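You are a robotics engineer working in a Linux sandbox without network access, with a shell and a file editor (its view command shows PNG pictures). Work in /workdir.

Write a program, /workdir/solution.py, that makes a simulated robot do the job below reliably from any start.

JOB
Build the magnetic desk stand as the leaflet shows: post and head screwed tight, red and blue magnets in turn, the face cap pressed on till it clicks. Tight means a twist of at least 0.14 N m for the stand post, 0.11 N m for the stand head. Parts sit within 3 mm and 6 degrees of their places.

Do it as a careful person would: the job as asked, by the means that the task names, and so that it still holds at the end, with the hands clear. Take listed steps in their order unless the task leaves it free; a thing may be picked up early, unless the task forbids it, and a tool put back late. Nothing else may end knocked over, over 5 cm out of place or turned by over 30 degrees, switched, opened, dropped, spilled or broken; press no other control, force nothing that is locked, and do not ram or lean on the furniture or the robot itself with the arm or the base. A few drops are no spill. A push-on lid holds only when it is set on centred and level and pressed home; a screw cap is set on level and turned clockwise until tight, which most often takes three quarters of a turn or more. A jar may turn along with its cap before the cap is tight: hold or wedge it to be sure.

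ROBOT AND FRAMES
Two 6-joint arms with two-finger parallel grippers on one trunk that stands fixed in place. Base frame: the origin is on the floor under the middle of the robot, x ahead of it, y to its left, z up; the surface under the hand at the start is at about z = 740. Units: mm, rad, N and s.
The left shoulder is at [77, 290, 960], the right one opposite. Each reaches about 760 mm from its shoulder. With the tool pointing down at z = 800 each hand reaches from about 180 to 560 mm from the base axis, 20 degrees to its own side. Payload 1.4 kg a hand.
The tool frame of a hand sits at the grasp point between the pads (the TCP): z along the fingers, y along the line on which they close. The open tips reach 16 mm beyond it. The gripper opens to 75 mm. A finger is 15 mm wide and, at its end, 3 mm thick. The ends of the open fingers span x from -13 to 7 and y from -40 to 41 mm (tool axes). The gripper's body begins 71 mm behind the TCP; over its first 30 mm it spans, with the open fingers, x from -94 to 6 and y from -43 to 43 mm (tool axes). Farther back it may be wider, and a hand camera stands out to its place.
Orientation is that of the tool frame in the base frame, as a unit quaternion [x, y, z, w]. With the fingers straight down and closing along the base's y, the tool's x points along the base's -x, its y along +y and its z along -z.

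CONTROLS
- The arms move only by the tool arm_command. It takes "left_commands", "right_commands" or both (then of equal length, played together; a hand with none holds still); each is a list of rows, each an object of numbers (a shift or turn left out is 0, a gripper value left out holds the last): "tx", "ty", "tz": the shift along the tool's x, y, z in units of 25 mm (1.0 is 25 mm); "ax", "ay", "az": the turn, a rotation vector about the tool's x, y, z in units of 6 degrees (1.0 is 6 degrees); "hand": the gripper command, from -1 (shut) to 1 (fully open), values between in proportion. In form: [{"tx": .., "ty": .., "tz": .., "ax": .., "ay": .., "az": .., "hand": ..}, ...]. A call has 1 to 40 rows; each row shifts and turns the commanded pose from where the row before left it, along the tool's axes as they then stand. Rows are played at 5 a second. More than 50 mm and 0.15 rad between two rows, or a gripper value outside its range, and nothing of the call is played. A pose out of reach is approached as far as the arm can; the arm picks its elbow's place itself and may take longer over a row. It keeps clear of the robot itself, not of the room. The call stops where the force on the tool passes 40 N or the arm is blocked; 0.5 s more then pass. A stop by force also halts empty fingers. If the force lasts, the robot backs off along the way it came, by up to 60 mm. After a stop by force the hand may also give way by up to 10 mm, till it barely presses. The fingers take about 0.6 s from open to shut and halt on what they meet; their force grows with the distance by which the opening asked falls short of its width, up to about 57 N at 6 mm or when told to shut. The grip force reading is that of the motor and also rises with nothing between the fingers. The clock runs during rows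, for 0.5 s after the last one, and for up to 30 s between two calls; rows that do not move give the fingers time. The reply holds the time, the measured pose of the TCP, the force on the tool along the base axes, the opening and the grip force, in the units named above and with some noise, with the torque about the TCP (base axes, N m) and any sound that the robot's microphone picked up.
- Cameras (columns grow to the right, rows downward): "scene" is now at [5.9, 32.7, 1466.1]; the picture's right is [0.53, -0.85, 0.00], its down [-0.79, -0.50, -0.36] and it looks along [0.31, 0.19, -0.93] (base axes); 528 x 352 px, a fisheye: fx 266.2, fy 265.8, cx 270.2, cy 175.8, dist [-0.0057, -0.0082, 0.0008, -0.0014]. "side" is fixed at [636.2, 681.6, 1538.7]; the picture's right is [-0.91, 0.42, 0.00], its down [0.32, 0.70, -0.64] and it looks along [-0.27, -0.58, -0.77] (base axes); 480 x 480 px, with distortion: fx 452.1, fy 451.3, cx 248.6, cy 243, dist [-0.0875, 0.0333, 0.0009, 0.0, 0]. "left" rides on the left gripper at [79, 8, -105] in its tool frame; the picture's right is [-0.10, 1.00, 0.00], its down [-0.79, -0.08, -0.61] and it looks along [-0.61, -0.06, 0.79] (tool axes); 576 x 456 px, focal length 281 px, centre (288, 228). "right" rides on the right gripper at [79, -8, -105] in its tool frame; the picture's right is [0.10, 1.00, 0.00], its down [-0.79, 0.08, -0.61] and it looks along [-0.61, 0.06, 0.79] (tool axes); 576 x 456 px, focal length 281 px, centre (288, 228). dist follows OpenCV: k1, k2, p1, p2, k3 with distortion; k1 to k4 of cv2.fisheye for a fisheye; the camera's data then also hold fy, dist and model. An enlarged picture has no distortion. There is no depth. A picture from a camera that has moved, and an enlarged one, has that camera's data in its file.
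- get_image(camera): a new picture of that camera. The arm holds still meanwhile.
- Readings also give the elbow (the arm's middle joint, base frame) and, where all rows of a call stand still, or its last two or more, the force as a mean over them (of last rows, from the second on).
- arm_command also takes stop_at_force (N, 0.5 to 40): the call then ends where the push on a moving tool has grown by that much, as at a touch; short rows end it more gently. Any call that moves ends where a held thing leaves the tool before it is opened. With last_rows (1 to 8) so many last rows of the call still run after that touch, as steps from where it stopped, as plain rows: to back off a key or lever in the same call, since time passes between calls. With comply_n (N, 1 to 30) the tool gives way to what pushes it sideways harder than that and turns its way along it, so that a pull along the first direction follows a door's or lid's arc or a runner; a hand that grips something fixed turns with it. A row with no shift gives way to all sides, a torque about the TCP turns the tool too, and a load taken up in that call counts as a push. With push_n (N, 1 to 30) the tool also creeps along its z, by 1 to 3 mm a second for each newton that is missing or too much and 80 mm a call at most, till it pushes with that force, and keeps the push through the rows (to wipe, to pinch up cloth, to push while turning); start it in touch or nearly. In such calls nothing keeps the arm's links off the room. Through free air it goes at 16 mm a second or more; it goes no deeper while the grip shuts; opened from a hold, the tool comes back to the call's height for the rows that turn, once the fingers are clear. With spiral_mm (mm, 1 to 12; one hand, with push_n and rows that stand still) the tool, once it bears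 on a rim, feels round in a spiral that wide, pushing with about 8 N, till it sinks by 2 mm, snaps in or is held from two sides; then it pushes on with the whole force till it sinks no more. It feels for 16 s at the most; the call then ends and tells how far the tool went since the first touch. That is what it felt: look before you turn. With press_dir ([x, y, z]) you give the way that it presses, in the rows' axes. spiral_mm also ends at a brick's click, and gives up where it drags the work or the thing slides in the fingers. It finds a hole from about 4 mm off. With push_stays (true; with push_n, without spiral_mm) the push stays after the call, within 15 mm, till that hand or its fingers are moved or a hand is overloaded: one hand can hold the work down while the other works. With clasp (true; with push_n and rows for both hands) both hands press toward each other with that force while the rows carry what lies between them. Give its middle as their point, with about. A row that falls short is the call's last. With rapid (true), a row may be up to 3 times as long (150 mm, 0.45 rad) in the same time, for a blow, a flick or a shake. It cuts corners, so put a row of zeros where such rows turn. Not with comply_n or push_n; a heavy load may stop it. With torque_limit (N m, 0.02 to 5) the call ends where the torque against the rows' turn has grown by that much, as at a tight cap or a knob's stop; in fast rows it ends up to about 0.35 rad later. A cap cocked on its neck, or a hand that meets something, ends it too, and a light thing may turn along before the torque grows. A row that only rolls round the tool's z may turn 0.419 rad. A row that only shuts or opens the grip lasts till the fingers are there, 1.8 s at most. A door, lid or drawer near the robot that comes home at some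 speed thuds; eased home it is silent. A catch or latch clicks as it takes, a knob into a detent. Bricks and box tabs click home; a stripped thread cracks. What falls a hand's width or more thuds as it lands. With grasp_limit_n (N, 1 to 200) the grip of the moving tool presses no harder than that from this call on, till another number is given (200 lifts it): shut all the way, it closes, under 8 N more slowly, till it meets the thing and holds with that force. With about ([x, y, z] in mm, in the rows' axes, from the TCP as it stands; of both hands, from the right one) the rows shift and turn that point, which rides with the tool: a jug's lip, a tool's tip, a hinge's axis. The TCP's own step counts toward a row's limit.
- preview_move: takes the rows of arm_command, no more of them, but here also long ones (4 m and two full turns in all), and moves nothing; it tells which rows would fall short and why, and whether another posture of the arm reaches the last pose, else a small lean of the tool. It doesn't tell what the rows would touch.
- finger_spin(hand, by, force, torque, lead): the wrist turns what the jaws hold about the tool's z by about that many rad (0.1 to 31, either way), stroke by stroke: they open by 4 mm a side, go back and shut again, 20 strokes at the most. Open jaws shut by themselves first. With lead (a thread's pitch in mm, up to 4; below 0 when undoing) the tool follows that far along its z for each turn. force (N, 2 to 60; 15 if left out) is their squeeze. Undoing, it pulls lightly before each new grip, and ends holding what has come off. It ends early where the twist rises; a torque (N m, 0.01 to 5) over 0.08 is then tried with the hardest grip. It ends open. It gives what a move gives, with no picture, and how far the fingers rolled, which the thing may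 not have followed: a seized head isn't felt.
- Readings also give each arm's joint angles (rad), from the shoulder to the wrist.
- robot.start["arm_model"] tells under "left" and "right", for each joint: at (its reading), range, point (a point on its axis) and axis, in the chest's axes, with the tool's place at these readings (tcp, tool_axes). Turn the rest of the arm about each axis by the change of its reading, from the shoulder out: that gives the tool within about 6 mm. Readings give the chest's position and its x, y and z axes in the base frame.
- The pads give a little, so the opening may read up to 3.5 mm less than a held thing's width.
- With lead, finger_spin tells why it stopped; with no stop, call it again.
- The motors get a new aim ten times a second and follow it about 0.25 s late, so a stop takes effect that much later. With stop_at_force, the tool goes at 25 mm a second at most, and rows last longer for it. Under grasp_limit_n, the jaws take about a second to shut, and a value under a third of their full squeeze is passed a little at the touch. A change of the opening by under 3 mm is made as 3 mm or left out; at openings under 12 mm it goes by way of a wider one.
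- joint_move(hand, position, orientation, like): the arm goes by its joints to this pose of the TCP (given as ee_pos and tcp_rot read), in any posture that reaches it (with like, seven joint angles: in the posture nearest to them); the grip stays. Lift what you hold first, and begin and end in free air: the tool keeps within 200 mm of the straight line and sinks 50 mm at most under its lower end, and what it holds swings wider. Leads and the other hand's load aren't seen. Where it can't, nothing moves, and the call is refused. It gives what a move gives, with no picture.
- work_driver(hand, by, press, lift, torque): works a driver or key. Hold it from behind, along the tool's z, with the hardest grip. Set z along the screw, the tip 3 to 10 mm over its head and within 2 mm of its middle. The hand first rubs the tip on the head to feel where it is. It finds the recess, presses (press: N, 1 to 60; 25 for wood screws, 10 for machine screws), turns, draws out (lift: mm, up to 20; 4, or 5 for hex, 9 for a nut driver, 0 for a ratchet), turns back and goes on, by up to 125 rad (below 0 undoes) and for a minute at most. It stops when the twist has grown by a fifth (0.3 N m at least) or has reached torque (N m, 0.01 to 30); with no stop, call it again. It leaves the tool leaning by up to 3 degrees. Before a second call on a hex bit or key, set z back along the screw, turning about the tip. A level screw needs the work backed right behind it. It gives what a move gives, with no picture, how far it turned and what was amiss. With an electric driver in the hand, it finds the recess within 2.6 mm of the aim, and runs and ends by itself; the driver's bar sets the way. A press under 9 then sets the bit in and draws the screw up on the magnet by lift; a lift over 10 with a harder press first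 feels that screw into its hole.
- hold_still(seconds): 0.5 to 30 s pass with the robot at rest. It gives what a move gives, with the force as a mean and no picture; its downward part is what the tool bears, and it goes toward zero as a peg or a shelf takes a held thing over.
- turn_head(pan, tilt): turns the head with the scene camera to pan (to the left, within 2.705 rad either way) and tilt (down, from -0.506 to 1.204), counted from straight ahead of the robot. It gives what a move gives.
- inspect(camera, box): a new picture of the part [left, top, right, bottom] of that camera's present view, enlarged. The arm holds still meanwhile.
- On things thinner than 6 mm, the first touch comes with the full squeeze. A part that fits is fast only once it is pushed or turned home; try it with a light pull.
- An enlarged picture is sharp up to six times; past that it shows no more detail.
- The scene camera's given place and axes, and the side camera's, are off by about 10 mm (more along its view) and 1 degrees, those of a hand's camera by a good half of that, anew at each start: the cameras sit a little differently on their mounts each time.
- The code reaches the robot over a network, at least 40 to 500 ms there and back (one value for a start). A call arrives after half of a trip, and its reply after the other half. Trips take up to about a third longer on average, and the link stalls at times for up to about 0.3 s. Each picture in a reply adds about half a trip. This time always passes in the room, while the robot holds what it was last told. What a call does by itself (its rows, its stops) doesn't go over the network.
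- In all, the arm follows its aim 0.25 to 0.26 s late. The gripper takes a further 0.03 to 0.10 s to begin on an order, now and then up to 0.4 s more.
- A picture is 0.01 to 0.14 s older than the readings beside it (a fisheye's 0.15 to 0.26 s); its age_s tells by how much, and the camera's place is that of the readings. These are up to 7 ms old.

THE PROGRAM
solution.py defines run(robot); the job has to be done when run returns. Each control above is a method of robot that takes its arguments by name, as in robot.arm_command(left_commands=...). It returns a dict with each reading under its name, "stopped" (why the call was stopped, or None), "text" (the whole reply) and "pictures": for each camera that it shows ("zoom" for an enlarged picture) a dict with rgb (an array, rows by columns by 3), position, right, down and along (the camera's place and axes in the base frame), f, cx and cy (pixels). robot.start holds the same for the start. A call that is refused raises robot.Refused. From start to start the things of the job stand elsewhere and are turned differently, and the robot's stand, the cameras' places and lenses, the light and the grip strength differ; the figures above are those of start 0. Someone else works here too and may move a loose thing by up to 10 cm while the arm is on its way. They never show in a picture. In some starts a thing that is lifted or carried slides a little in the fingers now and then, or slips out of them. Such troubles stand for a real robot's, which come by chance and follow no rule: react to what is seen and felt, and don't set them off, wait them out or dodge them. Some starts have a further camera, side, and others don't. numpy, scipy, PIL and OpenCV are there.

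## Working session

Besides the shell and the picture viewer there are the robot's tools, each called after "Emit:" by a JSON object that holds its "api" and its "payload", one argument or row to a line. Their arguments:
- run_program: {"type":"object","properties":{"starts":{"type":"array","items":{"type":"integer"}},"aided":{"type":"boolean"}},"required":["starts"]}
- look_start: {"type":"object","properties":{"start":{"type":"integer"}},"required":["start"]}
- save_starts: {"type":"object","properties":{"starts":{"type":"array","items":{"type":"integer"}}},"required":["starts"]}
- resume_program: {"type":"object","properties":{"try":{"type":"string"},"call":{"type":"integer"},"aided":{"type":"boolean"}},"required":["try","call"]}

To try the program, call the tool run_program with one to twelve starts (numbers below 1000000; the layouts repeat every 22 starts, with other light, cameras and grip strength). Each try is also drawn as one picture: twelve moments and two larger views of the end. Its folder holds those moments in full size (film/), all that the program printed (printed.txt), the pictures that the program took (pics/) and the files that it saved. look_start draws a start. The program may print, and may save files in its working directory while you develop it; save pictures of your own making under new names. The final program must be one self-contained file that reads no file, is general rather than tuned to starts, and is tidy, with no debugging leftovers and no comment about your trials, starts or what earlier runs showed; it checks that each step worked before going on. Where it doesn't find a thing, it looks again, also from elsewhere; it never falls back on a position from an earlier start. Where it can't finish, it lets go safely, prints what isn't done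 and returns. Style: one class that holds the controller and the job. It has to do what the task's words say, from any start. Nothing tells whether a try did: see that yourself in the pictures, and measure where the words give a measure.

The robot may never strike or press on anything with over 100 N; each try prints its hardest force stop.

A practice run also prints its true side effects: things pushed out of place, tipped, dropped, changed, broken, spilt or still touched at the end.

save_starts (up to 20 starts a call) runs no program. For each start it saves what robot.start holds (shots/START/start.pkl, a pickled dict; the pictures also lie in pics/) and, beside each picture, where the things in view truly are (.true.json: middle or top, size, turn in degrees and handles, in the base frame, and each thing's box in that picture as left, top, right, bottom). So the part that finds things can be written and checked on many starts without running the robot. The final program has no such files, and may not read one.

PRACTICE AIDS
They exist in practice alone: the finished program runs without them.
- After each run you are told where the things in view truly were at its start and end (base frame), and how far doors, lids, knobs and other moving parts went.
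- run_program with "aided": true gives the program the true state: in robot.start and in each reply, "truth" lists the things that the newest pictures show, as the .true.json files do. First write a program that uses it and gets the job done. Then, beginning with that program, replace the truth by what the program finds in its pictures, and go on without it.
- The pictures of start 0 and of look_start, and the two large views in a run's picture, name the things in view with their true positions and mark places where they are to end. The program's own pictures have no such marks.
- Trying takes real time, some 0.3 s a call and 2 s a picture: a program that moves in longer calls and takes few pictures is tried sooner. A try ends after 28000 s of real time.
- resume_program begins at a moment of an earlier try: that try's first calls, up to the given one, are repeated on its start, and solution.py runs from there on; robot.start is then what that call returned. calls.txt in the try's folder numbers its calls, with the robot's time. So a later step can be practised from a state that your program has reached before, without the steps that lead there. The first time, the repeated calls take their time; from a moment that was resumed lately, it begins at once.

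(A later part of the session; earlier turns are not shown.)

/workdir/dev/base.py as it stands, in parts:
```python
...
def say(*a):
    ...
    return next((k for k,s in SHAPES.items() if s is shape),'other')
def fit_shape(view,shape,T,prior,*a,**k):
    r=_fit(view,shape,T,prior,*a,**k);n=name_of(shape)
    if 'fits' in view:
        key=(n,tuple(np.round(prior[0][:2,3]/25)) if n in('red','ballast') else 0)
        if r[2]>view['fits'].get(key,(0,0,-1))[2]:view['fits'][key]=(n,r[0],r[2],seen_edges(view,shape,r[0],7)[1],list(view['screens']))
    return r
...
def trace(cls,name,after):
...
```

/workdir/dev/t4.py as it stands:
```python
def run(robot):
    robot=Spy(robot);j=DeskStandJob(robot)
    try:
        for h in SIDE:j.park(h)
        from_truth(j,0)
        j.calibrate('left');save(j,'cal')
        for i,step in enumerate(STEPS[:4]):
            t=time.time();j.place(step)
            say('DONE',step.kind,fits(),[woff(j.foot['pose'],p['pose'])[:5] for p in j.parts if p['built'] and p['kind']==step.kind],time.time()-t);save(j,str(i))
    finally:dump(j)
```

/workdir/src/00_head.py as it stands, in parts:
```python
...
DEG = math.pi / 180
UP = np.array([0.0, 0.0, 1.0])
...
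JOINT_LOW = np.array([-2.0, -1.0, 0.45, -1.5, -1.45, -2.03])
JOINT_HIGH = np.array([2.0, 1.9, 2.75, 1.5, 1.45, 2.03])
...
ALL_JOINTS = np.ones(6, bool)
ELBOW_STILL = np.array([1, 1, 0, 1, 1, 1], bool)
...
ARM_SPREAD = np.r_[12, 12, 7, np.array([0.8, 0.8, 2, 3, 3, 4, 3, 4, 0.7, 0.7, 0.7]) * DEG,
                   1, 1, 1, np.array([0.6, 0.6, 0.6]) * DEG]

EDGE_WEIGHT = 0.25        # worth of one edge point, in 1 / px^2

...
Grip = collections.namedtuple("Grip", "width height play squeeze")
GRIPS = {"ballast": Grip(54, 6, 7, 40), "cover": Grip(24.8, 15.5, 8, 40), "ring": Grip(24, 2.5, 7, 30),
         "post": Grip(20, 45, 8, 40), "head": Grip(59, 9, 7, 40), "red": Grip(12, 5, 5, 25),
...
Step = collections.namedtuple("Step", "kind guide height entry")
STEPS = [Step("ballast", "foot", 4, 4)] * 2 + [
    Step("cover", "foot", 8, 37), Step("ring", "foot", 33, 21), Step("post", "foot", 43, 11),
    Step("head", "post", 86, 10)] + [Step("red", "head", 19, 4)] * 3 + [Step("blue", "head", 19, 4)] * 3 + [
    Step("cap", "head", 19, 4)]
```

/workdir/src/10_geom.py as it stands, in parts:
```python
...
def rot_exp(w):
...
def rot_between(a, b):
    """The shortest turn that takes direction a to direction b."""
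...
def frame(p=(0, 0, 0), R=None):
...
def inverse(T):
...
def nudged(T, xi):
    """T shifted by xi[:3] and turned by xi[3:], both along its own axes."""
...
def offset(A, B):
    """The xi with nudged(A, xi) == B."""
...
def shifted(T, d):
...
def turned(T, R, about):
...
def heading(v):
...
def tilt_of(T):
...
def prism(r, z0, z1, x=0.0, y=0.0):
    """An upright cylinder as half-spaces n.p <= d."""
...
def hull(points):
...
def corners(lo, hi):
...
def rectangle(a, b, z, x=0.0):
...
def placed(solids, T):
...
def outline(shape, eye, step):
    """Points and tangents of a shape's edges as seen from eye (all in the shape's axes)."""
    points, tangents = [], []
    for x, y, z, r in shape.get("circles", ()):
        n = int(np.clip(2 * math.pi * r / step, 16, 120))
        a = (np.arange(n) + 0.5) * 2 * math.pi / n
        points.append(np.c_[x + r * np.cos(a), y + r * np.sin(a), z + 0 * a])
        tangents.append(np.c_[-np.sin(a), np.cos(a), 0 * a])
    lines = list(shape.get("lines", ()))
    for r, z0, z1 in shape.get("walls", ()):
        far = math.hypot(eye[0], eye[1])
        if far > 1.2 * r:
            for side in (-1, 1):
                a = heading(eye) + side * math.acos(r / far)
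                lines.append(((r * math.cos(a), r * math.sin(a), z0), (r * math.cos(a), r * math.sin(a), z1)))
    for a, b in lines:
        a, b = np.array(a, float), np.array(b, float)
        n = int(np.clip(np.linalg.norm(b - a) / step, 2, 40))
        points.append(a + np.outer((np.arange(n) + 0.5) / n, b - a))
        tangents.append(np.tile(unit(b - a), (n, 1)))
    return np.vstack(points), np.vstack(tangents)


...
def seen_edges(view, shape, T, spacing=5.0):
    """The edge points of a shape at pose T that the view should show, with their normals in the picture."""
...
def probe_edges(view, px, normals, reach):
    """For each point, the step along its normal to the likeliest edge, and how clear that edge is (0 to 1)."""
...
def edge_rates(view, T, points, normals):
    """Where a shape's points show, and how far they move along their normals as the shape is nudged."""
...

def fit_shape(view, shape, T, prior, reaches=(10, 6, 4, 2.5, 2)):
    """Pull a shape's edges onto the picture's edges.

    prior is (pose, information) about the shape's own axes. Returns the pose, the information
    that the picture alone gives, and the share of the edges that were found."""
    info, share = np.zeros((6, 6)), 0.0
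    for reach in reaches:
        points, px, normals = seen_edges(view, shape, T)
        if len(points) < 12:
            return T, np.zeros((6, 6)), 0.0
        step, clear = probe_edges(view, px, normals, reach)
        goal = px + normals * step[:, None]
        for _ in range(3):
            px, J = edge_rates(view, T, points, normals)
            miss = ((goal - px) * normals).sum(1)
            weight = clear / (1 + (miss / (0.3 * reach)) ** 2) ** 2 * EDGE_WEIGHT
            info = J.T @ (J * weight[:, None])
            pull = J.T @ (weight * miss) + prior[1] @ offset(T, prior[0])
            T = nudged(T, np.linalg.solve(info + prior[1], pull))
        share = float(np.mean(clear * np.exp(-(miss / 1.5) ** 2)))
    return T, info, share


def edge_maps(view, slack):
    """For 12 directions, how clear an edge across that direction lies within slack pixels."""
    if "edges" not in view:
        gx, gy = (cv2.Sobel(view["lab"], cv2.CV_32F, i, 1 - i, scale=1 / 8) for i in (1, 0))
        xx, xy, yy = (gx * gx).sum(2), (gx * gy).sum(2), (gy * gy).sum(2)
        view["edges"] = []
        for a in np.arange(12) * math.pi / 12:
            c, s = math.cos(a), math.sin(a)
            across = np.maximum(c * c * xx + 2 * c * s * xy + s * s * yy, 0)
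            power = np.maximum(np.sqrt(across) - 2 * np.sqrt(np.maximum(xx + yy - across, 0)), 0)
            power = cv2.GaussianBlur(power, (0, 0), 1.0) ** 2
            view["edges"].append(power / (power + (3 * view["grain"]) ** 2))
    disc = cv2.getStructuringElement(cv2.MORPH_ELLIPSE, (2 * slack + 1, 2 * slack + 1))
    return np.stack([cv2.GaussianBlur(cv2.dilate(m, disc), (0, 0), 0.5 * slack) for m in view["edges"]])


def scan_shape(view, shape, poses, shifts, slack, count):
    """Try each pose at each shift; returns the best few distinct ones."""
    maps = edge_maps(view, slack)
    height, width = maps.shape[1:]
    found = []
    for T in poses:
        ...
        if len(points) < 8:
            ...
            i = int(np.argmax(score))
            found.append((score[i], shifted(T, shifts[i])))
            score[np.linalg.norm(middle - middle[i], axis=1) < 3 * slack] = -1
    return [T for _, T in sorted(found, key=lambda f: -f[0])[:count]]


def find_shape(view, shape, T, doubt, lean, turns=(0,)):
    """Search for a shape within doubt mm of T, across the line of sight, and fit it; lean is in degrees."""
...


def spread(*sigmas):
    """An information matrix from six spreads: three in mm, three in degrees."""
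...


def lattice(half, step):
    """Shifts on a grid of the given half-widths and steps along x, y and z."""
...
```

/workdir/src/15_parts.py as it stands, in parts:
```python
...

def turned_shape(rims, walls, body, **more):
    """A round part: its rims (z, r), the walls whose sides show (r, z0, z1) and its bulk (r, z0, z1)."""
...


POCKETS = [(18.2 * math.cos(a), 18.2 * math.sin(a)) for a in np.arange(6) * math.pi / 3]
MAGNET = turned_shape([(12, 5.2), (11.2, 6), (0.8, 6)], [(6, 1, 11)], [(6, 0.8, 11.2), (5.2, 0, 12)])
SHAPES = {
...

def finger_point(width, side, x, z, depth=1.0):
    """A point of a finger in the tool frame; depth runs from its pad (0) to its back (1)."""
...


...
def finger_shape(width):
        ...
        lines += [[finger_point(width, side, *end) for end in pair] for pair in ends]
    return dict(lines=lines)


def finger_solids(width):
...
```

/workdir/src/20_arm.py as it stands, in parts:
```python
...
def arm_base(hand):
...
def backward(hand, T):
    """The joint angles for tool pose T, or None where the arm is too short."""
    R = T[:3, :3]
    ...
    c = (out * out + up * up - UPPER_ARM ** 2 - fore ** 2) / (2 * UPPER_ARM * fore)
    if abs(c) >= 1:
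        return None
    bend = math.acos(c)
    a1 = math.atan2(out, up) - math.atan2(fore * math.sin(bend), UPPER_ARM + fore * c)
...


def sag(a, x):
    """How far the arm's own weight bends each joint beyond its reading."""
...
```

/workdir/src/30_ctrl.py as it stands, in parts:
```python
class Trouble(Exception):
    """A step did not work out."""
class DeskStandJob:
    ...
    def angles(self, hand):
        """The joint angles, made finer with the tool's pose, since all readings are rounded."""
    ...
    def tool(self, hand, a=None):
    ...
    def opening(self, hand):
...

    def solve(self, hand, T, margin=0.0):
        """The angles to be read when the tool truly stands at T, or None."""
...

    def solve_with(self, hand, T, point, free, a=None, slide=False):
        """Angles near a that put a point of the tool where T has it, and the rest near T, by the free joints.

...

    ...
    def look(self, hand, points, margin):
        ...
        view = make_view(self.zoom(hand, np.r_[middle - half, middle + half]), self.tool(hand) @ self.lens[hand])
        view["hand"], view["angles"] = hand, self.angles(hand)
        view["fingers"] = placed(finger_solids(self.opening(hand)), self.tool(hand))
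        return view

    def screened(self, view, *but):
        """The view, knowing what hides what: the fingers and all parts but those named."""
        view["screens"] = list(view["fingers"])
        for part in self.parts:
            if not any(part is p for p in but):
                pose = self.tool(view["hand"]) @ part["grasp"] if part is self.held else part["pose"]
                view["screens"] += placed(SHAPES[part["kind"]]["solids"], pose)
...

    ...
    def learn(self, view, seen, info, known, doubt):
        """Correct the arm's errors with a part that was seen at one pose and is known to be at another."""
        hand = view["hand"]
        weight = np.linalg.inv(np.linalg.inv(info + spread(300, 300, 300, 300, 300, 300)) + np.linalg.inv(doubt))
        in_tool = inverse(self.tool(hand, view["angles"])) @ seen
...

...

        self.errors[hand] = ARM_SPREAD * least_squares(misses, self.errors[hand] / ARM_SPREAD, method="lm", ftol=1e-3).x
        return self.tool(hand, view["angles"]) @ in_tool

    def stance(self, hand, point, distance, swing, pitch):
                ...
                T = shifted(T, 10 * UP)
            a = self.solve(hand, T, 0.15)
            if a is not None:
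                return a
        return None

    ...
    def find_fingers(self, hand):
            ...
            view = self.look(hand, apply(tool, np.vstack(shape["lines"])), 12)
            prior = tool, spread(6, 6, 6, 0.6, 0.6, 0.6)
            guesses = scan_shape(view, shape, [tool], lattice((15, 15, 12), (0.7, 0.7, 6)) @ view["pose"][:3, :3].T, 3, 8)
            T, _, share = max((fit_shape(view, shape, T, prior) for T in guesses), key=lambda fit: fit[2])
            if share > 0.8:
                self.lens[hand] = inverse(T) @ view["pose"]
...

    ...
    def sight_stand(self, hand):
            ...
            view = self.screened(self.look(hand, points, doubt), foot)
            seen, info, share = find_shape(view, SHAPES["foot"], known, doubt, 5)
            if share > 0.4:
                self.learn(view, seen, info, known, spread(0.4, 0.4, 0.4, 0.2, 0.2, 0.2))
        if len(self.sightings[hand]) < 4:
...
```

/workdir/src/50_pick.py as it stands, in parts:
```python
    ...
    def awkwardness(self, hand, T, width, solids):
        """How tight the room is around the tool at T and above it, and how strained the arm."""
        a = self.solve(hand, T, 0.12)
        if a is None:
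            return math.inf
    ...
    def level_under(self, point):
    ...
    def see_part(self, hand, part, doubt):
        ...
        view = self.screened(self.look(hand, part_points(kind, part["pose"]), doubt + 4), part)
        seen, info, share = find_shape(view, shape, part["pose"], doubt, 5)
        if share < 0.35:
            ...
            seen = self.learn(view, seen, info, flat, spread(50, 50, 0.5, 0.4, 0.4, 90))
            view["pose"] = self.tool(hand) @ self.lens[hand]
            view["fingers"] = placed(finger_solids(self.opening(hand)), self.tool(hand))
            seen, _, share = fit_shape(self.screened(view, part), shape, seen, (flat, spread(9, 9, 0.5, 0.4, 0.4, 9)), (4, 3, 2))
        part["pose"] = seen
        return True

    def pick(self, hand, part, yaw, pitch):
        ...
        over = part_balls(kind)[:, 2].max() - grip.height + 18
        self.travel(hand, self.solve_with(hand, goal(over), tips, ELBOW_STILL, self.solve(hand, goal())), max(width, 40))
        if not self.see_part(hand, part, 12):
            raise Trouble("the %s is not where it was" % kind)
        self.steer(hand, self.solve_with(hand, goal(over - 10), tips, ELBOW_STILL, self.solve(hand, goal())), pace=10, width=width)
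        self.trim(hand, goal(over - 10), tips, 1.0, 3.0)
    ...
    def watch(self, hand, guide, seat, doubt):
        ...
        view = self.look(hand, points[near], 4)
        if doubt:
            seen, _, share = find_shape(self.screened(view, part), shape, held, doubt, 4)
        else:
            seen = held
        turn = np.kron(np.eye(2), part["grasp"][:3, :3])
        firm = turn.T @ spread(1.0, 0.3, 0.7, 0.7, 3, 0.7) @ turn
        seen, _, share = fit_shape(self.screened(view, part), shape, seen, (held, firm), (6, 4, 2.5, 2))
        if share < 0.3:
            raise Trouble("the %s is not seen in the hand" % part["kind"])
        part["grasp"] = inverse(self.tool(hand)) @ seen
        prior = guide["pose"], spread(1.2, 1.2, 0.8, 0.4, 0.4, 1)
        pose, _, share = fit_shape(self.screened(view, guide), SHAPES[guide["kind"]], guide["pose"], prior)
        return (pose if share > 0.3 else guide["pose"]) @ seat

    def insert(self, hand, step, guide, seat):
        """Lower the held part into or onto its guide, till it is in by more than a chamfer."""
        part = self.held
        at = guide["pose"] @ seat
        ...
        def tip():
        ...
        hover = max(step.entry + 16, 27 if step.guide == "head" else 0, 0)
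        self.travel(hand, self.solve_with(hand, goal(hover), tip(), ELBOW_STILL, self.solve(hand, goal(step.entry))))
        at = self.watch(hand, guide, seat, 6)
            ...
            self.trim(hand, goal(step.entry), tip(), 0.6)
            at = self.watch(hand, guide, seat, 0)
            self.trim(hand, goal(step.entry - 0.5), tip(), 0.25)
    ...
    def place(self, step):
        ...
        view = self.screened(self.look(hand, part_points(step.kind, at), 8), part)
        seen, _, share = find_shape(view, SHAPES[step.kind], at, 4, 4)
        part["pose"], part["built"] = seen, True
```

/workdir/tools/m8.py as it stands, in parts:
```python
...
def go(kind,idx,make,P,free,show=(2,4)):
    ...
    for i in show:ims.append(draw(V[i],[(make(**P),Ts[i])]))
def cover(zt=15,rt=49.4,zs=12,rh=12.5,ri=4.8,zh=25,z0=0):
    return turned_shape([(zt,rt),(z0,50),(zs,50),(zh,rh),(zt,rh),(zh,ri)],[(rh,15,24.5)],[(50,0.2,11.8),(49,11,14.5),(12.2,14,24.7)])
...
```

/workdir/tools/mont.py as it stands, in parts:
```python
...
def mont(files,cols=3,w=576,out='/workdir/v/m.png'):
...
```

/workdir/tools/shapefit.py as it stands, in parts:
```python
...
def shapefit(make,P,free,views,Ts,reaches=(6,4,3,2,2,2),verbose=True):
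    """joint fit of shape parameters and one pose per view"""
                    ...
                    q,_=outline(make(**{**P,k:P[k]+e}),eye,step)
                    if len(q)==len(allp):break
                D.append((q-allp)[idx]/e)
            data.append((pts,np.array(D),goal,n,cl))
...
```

View /workdir/v/m.png

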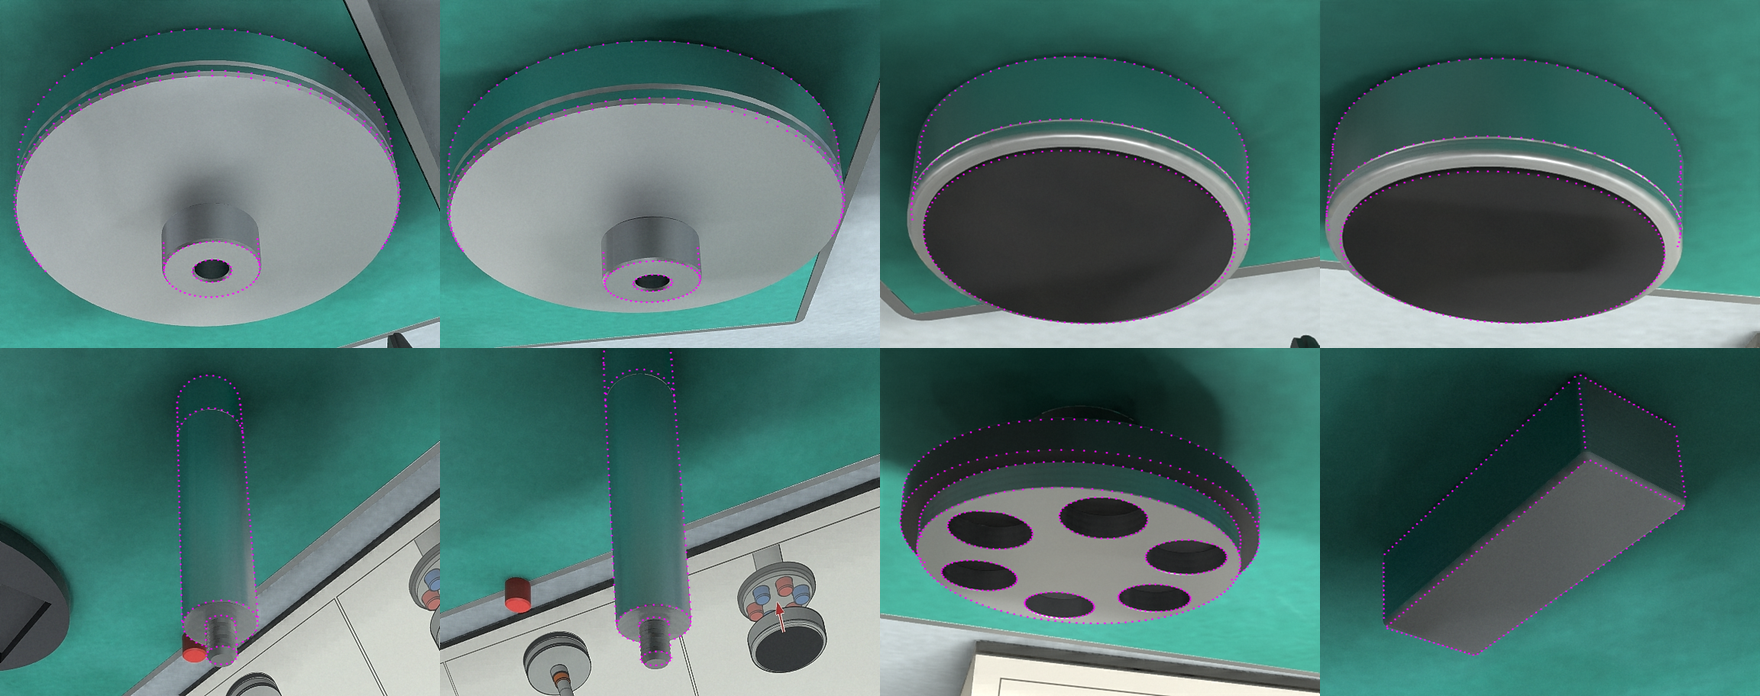

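```bash
cd /workdir && python3 - <<'E'
s=open('src/10_geom.py').read()
old=s[s.index("    for x, y, z, r in shape.get(\"circles\""):s.index("    lines = list(shape.get")]
new='''    for x, y, z, r, half in shape.get("circles", ()):
        n = int(np.clip(2 * math.pi * r / step, 16, 120))
        a = heading(eye) + (np.arange(n) + 0.5) * 2 * math.pi / n
        a = a[half * (np.cos(a - heading(eye)) - r / math.hypot(eye[0], eye[1], 1)) >= 0]
        points.append(np.c_[x + r * np.cos(a), y + r * np.sin(a), z + 0 * a])
        tangents.append(np.c_[-np.sin(a), np.cos(a), 0 * a])
'''
s=s.replace(old,new);open('src/10_geom.py','w').write(s)
s=open('src/15_parts.py').read()
old=s[s.index("def turned_shape"):s.index("POCKETS =")]
new='''def turned_shape(rims, walls, body, near=(), far=(), holes=(), lines=()):
    """A round part: its rims (z, r), some of which show only on the near or the far side, the walls whose
    sides show (r, z0, z1), its bulk (r, z0, z1) and its holes (x, y, z, r)."""
    circles = [(0, 0, z, r, half) for half, group in ((0, rims), (1, near), (-1, far)) for z, r in group]
    return dict(circles=circles + [(*hole, 0) for hole in holes], walls=walls, lines=lines,
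                solids=[prism(*b) for b in body])


'''
s=s.replace(old,new);open('src/15_parts.py','w').write(s)
s=open('tools/m8.py').read()
s=s[:s.index("def cover(")]+'''
def cover(zt=12.8,rt=49.3,zs=10.2,rh=12.5,ri=4.9,zh=24.7,z0=0):
    return turned_shape([(zt,rt),(z0,50),(zh,rh),(zt,rh),(zh,ri)],[(rh,13,24.5)],[(50,0.2,9.5),(48.6,9,12.2),(12.2,12,24.2)],near=[(zs,50)])
go('cover',range(20,25),cover,dict(zt=12.8,rt=49.3,zs=10.2,rh=12.5,ri=4.9,zh=24.7),['zt','rt','zs','rh','ri','zh'])
def cap(zt=16,rt=27,zs=12,zb=15.2,zf=14.6,rf=29):
    return turned_shape([(0,29.5)],[(29.5,0,13)],[(29.5,0.2,13),(26.5,0,15.5)],near=[(zs,29.5),(zb,rt)],far=[(zt,rt),(zf,rf)])
go('cap',range(54,59),cap,dict(zt=16,rt=27,zs=12,zb=15.2,zf=14.6,rf=29),['zt','rt','zs','zb','zf','rf'])
def post(zb=84,rb=9.8,zt=94.3,rt=3.0,zs=13,sr=4):
    return turned_shape([(zb,rb),(0,10),(zs,10),(zb,sr),(zt,rt)],[(10,0,83),(sr,85,92)],[(10,0.2,83),(3.8,83,93)])
go('post',range(29,34),post,dict(zb=84,rb=9.8,zt=94.3,rt=3.0,zs=13,sr=4),['zb','rb','zt','rt','sr'],(0,3))
mont(ims,3,576)
'''
open('tools/m8.py','w').write(s)
s=open('tools/shapefit.py').read()
s=s.replace("if len(q)==len(allp):break","if len(q)==len(allp):break\n                assert len(q)==len(allp)");open('tools/shapefit.py','w').write(s)
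E
python3 tools/m8.py
```

```text
{'zt': 12.71, 'rt': 49.48, 'zs': 10.19, 'rh': 12.62, 'ri': 5.1, 'zh': 24.56} med 0.24
cover z [ 0.64 -0.14  0.04 -0.19  0.9 ] tilt [1.19 0.15 0.47 0.67 0.46] share [0.57 0.63 0.74 0.65 0.78]
{'zt': 15.77, 'rt': 26.66, 'zs': 11.85, 'zb': 14.68, 'zf': 14.54, 'rf': 29.46} med 0.25
cap z [0.66 0.84 2.13 0.62 3.19] tilt [0.41 0.57 0.66 0.27 0.88] share [0.83 0.85 0.81 0.86 0.84]
{'zb': 77.14, 'rb': 10.0, 'zt': 91.44, 'rt': 3.05, 'zs': 13.0, 'sr': 3.61} med 0.2
post z [19.21 16.31 18.85 17.41 16.38] tilt [0.38 0.14 1.5  0.7  1.79] share [0.12 0.09 0.15 0.11 0.12]
```

View /workdir/v/m.png

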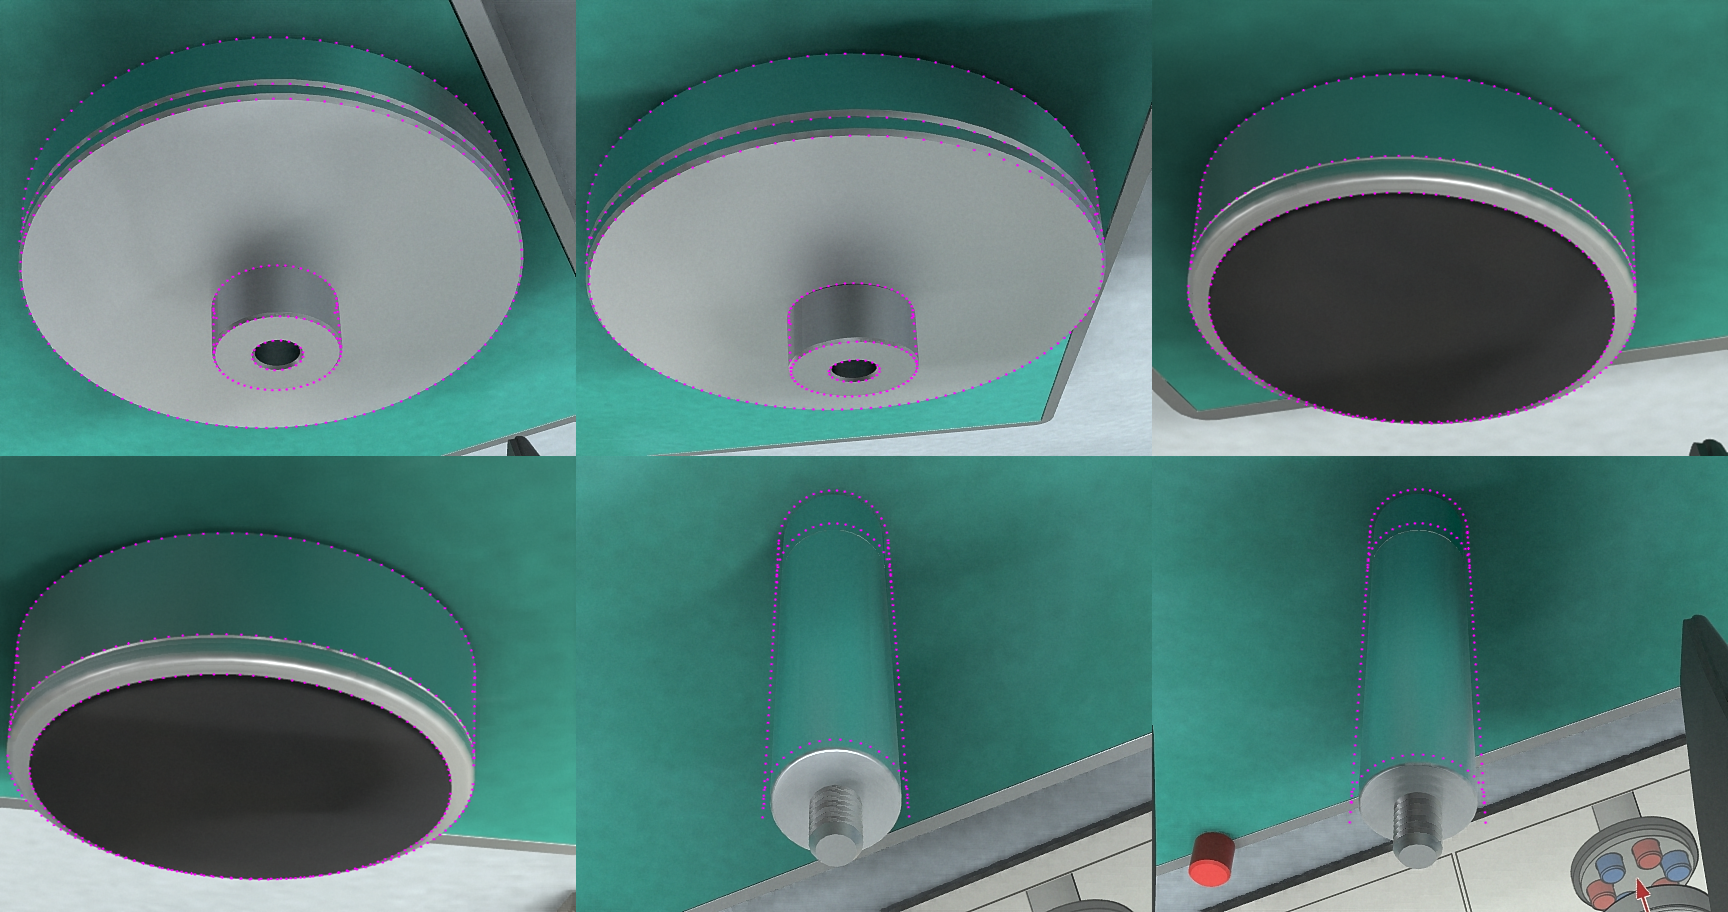

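```bash
cd /workdir && python3 - <<'E'
s=open('src/15_parts.py').read()
old=s[s.index("MAGNET = "):s.index("def finger_point")]
new='''MAGNET = turned_shape([(12, 5.2), (11.15, 6), (0.75, 6)], [(6, 1, 11)], [(6, 0.9, 11), (5, 0, 12)])
SHAPES = {
    "foot": turned_shape([(8.2, 50), (0, 50), (18.2, 8.9), (8.2, 8.9), (54.3, 3)], [(4, 18, 52), (8.9, 8, 18)],
                         [(50, 0, 8), (8.9, 8, 18), (4, 18, 52.5)],
                         lines=rectangle(10.75, 27.75, 8.2, 23) + rectangle(10.75, 27.75, 8.2, -23), exact=True),
    "ballast": dict(lines=rectangle(9.5, 26.7, 14.9) + rectangle(9.8, 26.8, 0.4),
                    solids=[hull(corners((-9.7, -26.7, 0), (9.7, 26.7, 14.3)))]),
    "cover": turned_shape([(0, 50), (24.6, 12.5), (13, 12.5), (24.6, 5.1)], [(12.5, 13, 24)],
                          [(50, 0.2, 10), (48.8, 9, 12.6), (12.3, 12, 24.3)], near=[(13, 48.8)], far=[(12.65, 49.45)]),
    "ring": turned_shape([(10, 11.33), (9.33, 12), (0.67, 12), (9.33, 4.57)], [(12, 1, 9)], [(12, 0.7, 9.3)]),
    "post": turned_shape([(84.3, 9.8), (0, 10), (13, 10), (94.6, 3)], [(10, 0, 83), (4, 85, 92)],
                         [(10, 0.2, 83.8), (3.9, 83, 93.3)]),
    "head": turned_shape([(23, 26.5), (19.05, 29.5), (19.05, 26.5), (14.45, 29.5)], [],
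                         [(26.5, 19.3, 22.9), (29.5, 14.7, 18.8), (10, 0, 15)],
                         holes=[(x, y, 23, 6.48) for x, y in POCKETS], exact=True),
    "red": MAGNET,
    "blue": MAGNET,
    "cap": turned_shape([(0, 29.5)], [(29.5, 0, 13)], [(29.5, 0.2, 13), (26.5, 0, 15.7)],
                        near=[(12, 29.5), (14.9, 26.8)], far=[(16, 26.8), (14.7, 29.4)]),
}


'''
s=s.replace(old,new).replace("(18.2 * math.cos(a), 18.2 * math.sin(a))","(18.12 * math.cos(a), 18.12 * math.sin(a))").replace("holes=(), lines=()):","holes=(), lines=(), exact=False):").replace("walls=walls, lines=lines,","walls=walls, lines=lines, exact=exact,").replace("    return dict(lines=lines)","    return dict(lines=lines, exact=True)")
open('src/15_parts.py','w').write(s)
s=open('src/10_geom.py').read()
old=s[s.index("def fit_shape"):s.index("def edge_maps")]
new='''def fit_shape(view, shape, T, prior, reaches=(10, 6, 4, 2.5, 2)):
    """Pull a shape's edges onto the picture's edges.

    prior is (pose, information) about the shape's own axes. Returns the pose, the information that the picture
    alone gives, and the share of the edges that were found. Rounded edges make a part look a little larger or
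    smaller, and so nearer or farther, than it is; the fit allows for that."""
    depth = np.r_[(T[:3, 3] - view["pose"][:3, 3]) @ T[:3, :3], 0, 0, 0] * (0.003 if shape.get("exact") else 0.01)
    loose = loosened(prior[1], np.outer(depth, depth))
    for reach in reaches:
        points, px, normals = seen_edges(view, shape, T)
        if len(points) < 12:
            return T, np.zeros((6, 6)), 0.0
        step, clear = probe_edges(view, px, normals, reach)
        goal = px + normals * step[:, None]
        for _ in range(3):
            px, J = edge_rates(view, T, points, normals)
            miss = ((goal - px) * normals).sum(1)
            weight = clear / (1 + (miss / (0.3 * reach)) ** 2) ** 2 * EDGE_WEIGHT
            info = J.T @ (J * weight[:, None])
            T = nudged(T, np.linalg.solve(info + loose, J.T @ (weight * miss) + loose @ offset(T, prior[0])))
    share = float(np.mean(clear * np.exp(-(miss / 1.5) ** 2)))
    return nudged(T, depth * (depth @ loose @ offset(T, prior[0]))), loosened(info, np.outer(depth, depth)), share


def loosened(info, variance):
    return np.linalg.inv(np.linalg.inv(info + spread(*[300] * 6)) + variance)


'''
s=s.replace(old,new)
s=s.replace("found.append((score[i], shifted(T, shifts[i])))","found.append((score[i], T, shifts[i]))").replace("return [T for _, T in sorted(found","return [(T, shift) for _, T, shift in sorted(found").replace("returns the best few distinct ones.","returns the best few distinct (pose, shift).")
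old=s[s.index("def find_shape"):s.index("def spread(")]
new='''def find_shape(view, shape, poses, doubt, info, deep=0):
    """Search for a shape within doubt mm of some poses, across the line of sight, and fit it with info as prior."""
    to_it = poses[0][:3, 3] - view["pose"][:3, 3]
    pixel = np.linalg.norm(to_it) / view["f"]
    slack = int(np.clip(doubt / pixel / 20, 3, 7))
    shifts = lattice((doubt, doubt, deep), (slack * pixel, slack * pixel, max(deep / 2, 1))) @ rot_between(UP, -to_it).T
    guesses = [(poses[0], np.zeros(3))] + scan_shape(view, shape, poses, shifts, slack, 4)
    fits = [fit_shape(view, shape, shifted(T, shift), (T, info), (3 * slack, 2 * slack, 5, 3.5, 2.5, 2))
            for T, shift in guesses]
    return max(fits, key=lambda fit: fit[2])


'''
s=s.replace(old,new);open('src/10_geom.py','w').write(s)

s=open('src/20_arm.py').read()
s=s.replace('''    if abs(c) >= 1:
        return None
''','''    c = min(max(c, -1.0), 1.0)
''').replace("for tool pose T, or None where the arm is too short.","for tool pose T; where the arm is too short, they stretch it.")
open('src/20_arm.py','w').write(s)

s=open('src/30_ctrl.py').read()
old=s[s.index("    def solve(self"):s.index("    def solve_with")]
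new='''    def solve(self, hand, T):
        """The angles to be read when the tool truly stands at T. They may lie beyond the joints' ranges."""
        x = self.errors[hand]
        bare = T @ inverse(nudged(np.eye(4), x[14:20]))
        a = backward(hand, turned(shifted(bare, -x[:3]), rot_exp((-x[3], -x[4], 0)), arm_base(hand)))
        return a - x[5:11] - sag(a - x[5:11], x)

    def within_reach(self, hand, a, margin):
        return bool(np.all(a > JOINT_LOW + margin) and np.all(a < JOINT_HIGH - margin))

    def above(self, hand, T, point, height):
        """Angles that hold a point of the tool above where T has it, with the elbow already as at T."""
        a = np.clip(self.solve(hand, T), JOINT_LOW, JOINT_HIGH)
        return self.solve_with(hand, shifted(T, height * UP), point, ELBOW_STILL, a)

'''
s=s.replace(old,new)
s=s.replace('''            a = self.solve(hand, T, 0.15)
            if a is not None:
                return a''','''            if self.within_reach(hand, self.solve(hand, T), 0.15):
                return self.solve(hand, T)''')
old=s[s.index("            prior = tool, spread(6"):s.index("            if share > 0.8:")]
s=s.replace(old,'''            T, _, share = find_shape(view, shape, [tool], 16, spread(6, 6, 6, 0.6, 0.6, 0.6), deep=12)
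''')
s=s.replace('''find_shape(view, SHAPES["foot"], known, doubt, 5)''','''find_shape(view, SHAPES["foot"], [known], doubt, spread(doubt, doubt, doubt, 5, 5, 5),
                                           deep=doubt / 3)''').replace("spread(0.4, 0.4, 0.4, 0.2, 0.2, 0.2))","SIGHTING)")
s=s.replace("weight = np.linalg.inv(np.linalg.inv(info + spread(300, 300, 300, 300, 300, 300)) + np.linalg.inv(doubt))","weight = loosened(info, np.linalg.inv(spread(*doubt)))")
s=s.replace("        return self.tool(hand, view[\"angles\"]) @ in_tool\n","""        view["pose"] = self.tool(hand) @ self.lens[hand]
        return self.tool(hand) @ in_tool
""").replace('''        view["fingers"] = placed(finger_solids(self.opening(hand)), self.tool(hand))
''','').replace('''        view["screens"] = list(view["fingers"])
''','''        tool = self.tool(view["hand"])
        view["screens"] = placed(finger_solids(self.opening(view["hand"])), tool)
''').replace('pose = self.tool(view["hand"]) @ part','pose = tool @ part')
s=s.replace('view["hand"], view["angles"] = hand, self.angles(hand)','view["hand"], view["angles"] = hand, self.angles(hand)')
open('src/30_ctrl.py','w').write(s)
s=open('src/00_head.py').read()
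s=s.replace("                   1, 1, 1, np.array([0.6","                   2.5, 1.5, 2.5, np.array([0.6").replace("EDGE_WEIGHT =","SIGHTING = (0.8, 0.8, 0.5, 0.15, 0.15, 0.2)                          # what play in the joints adds (mm, degrees)\nEDGE_WEIGHT =")
s=s.replace('Step("cover", "foot", 8, 37), Step("ring", "foot", 33, 21), Step("post", "foot", 43, 11),\n    Step("head", "post", 86, 10)]','Step("cover", "foot", 8.2, 36), Step("ring", "foot", 33, 20.5), Step("post", "foot", 43, 11),\n    Step("head", "post", 84.3, 10)]').replace('"cover": Grip(24.8, 15.5','"cover": Grip(25, 15.5')
open('src/00_head.py','w').write(s)

s=open('src/50_pick.py').read()
s=s.replace('''        a = self.solve(hand, T, 0.12)
        if a is None:''','''        a = self.solve(hand, T)
        if not self.within_reach(hand, a, 0.12):''')
old=s[s.index("        seen, info, share = find_shape(view, shape, part[\"pose\"], doubt, 5)"):s.index("        part[\"pose\"] = seen\n")]
new='''        seen, info, share = find_shape(view, shape, [part["pose"]], doubt, spread(doubt, doubt, 4, 5, 5, 10))
        if share < 0.4:
            return False
        level = self.level_under(seen[:3, 3])
        flat = frame((*seen[:2, 3], level), rot_between(seen[:3, 2], UP) @ seen[:3, :3])
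        if tilt_of(seen) < 6 * DEG and abs(seen[2, 3] - level) < 7:
            seen = self.learn(view, seen, info, flat, (50, 50, 0.5, 0.6, 0.6, 90))
            seen = fit_shape(self.screened(view, part), shape, seen, (flat, spread(9, 9, 0.6, 0.3, 0.3, 9)), (4, 3, 2))[0]
'''
s=s.replace(old,new)
s=s.replace("self.solve_with(hand, goal(over), tips, ELBOW_STILL, self.solve(hand, goal()))","self.above(hand, goal(), tips, over)").replace("self.solve_with(hand, goal(over - 10), tips, ELBOW_STILL, self.solve(hand, goal()))","self.above(hand, goal(), tips, over - 10)")
s=s.replace("self.solve_with(hand, goal(hover), tip(), ELBOW_STILL, self.solve(hand, goal(step.entry)))","self.above(hand, goal(step.entry), tip(), hover - step.entry)")
old=s[s.index("        if doubt:\n"):s.index("    def insert(")]
new='''        turn = np.kron(np.eye(2), part["grasp"][:3, :3])
        firm = turn.T @ spread(1.0, 0.3, 0.7, 0.7, 2, 0.7) @ turn
        seen, _, share = find_shape(self.screened(view, part), shape, [held], doubt, firm)
        if share < 0.3:
            raise Trouble("the %s is not seen in the hand" % part["kind"])
        part["grasp"] = inverse(self.tool(hand)) @ seen
        pose, info, share = find_shape(self.screened(view, guide), SHAPES[guide["kind"]], [guide["pose"]], 7,
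                                       spread(3, 3, 0.8, 0.3, 0.3, 1))
        if share < 0.35:
            raise Trouble("the %s is not seen" % guide["kind"])
        return pose @ seat

'''
s=s.replace(old,new).replace("guide, seat, 0)","guide, seat, 2)")
s=s.replace("find_shape(view, SHAPES[step.kind], at, 4, 4)","find_shape(view, SHAPES[step.kind], [at], 4, spread(3, 3, 2, 4, 4, 5))")
open('src/50_pick.py','w').write(s)
E
cat >> dev/base.py <<'E'
trace(J,'steer',lambda j,r,n,h,goal,free=ALL_JOINTS,*a,**k:say('   steer miss',(j.angles(h)-goal)*free/DEG,'at',goal,'#',j.robot.n) if not k.get('touching') and np.abs((j.angles(h)-goal)*free).max()>1.2*DEG else 0)
VERB=1
E
./build.sh dev/base.py dev/t4.py
```

```text
(no output)
```

Emit:
{"api": "run_program", "payload": {
  "starts": [0]
}}

```text
start 0: the program crashed; ended at 100 s after 48 calls; force stops 0; side effects: none; picture: runs/018_start0/film.png
truly, at the start (base frame, mm): ballast weight middle [345.0, 185.0, 759.0], turned -87.0 degrees; ballast weight middle [410.0, 185.0, 759.0], turned -94.0 degrees; foot cover middle [530.0, 374.0, 764.0], turned -153.0 degrees; trim ring middle [365.0, 315.0, 757.0], turned -90.0 degrees; red magnet middle [608.0, 64.0, 746.0], turned 130.0 degrees; blue magnet middle [437.0, -108.0, 758.0], turned 151.0 degrees; red magnet middle [411.0, -69.0, 758.0], turned 22.0 degrees; blue magnet middle [298.0, -106.0, 758.0], turned -91.0 degrees; red magnet middle [400.0, -216.0, 758.0], turned -90.0 degrees; blue magnet middle [340.0, -216.0, 758.0], turned -90.0 degrees; stand post middle [515.0, 185.0, 800.0], turned -90.0 degrees; stand head middle [543.0, -94.0, 763.0], turned 141.0 degrees; face cap middle [572.0, -243.0, 760.0], turned -43.0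 degrees; desk stand pallet middle [440.0, 50.0, 751.0], turned -90.0 degrees; stand foot middle [480.0, 50.0, 780.0], turned -90.0 degrees
truly, at the end (base frame, mm): ballast weight middle [345.0, 185.0, 759.0], turned -87.0 degrees; ballast weight middle [404.0, 186.0, 759.0], turned -92.0 degrees; foot cover middle [530.0, 374.0, 764.0], turned -153.0 degrees; trim ring middle [365.0, 315.0, 757.0], turned -90.0 degrees; red magnet middle [608.0, 64.0, 746.0], turned 130.0 degrees; blue magnet middle [437.0, -108.0, 758.0], turned 151.0 degrees; red magnet middle [411.0, -69.0, 758.0], turned 22.0 degrees; blue magnet middle [298.0, -106.0, 758.0], turned -91.0 degrees; red magnet middle [400.0, -216.0, 758.0], turned -90.0 degrees; blue magnet middle [340.0, -216.0, 758.0], turned -90.0 degrees; stand post middle [515.0, 185.0, 800.0], turned -90.0 degrees; stand head middle [543.0, -94.0, 763.0], turned 141.0 degrees; face cap middle [572.0, -243.0, 760.0], turned -43.0 degrees; desk stand pallet middle [440.0, 50.0, 751.0], turned -90.0 degrees; stand foot middle [480.0, 50.0, 780.0], turned -90.0 degrees; desk stand leaflet middle [746.0, 27.0, 873.0], turned -85.0 degrees
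Traceback (most recent call last):
  File "solution.py", line 1106, in run
    t=time.time();j.place(step)
                  ~~~~~~~^^^^^^
  File "solution.py", line 1011, in place
    hand, part, guide, seat = self.fetch(step)
                              ~~~~~~~~~~^^^^^^
  File "solution.py", line 1007, in fetch
    self.pick(hand, part, yaw, pitch)
    ~~~~~~~~~^^^^^^^^^^^^^^^^^^^^^^^^
  File "solution.py", line 1079, in g
    n=self.robot.n;r=f(self,*a,**k)
                     ~^^^^^^^^^^^^^
  File "solution.py", line 936, in pick
    self.glide(hand, shifted(self.tool(hand), 25 * UP), tips)
    ~~~~~~~~~~^^^^^^^^^^^^^^^^^^^^^^^^^^^^^^^^^^^^^^^^^^^^^^^
  File "solution.py", line 691, in glide
    self.steer(hand, self.solve_with(hand, T, point, ELBOW_STILL), ELBOW_STILL, pace, touching=touching)
    ~~~~~~~~~~^^^^^^^^^^^^^^^^^^^^^^^^^^^^^^^^^^^^^^^^^^^^^^^^^^^^^^^^^^^^^^^^^^^^^^^^^^^^^^^^^^^^^^^^^^
  File "solution.py", line 1079, in g
    n=self.robot.n;r=f(self,*a,**k)
                     ~^^^^^^^^^^^^^
  File "solution.py", line 656, in steer
    self.play(hand, [start + lead + step * k / rows for k in range(rows + 1)], width, rest=3)
    ~~~~~~~~~^^^^^^^^^^^^^^^^^^^^^^^^^^^^^^^^^^^^^^^^^^^^^^^^^^^^^^^^^^^^^^^^^^^^^^^^^^^^^^^^
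  File "solution.py", line 638, in play
    raise Trouble("the arm was stopped: " + self.now["stopped"])
<run_path>.Trouble: the arm was stopped: stopped in row 9 (left hand): the held thing left the tool; the commanded pose is now the measured one
```

```bash
cd /workdir && cat runs/018_start0/log.txt | sed 's/  */ /g' | cut -c1-170
```

```text
 steer miss [-0.36 -0.28 0.5 -1.21 0.38 -0.02] at [-0.45 0.57 1.66 0.6 -0.17 0.69] # 19
CAL left 7 res [0.55 0.88 0.75 0.15 0.12 0.16] off [ 0.68 0.59 0.85 2.25 -3.64 -0.95] lens [ 73.28 11.36 -96.73]
STATE cal call 29
 see v8 ballast 0.71 True [409.55 186.41 751.75] tilt 0.06
 see v9 ballast 0.83 True [410.63 187.35 751.6 ] tilt 0.08
 !call 47 arm_command stopped in row 9 (left hand): the held thing left the tool; the commanded pose is now the measured one ['stopped in row 9 (left hand): the held thin
```

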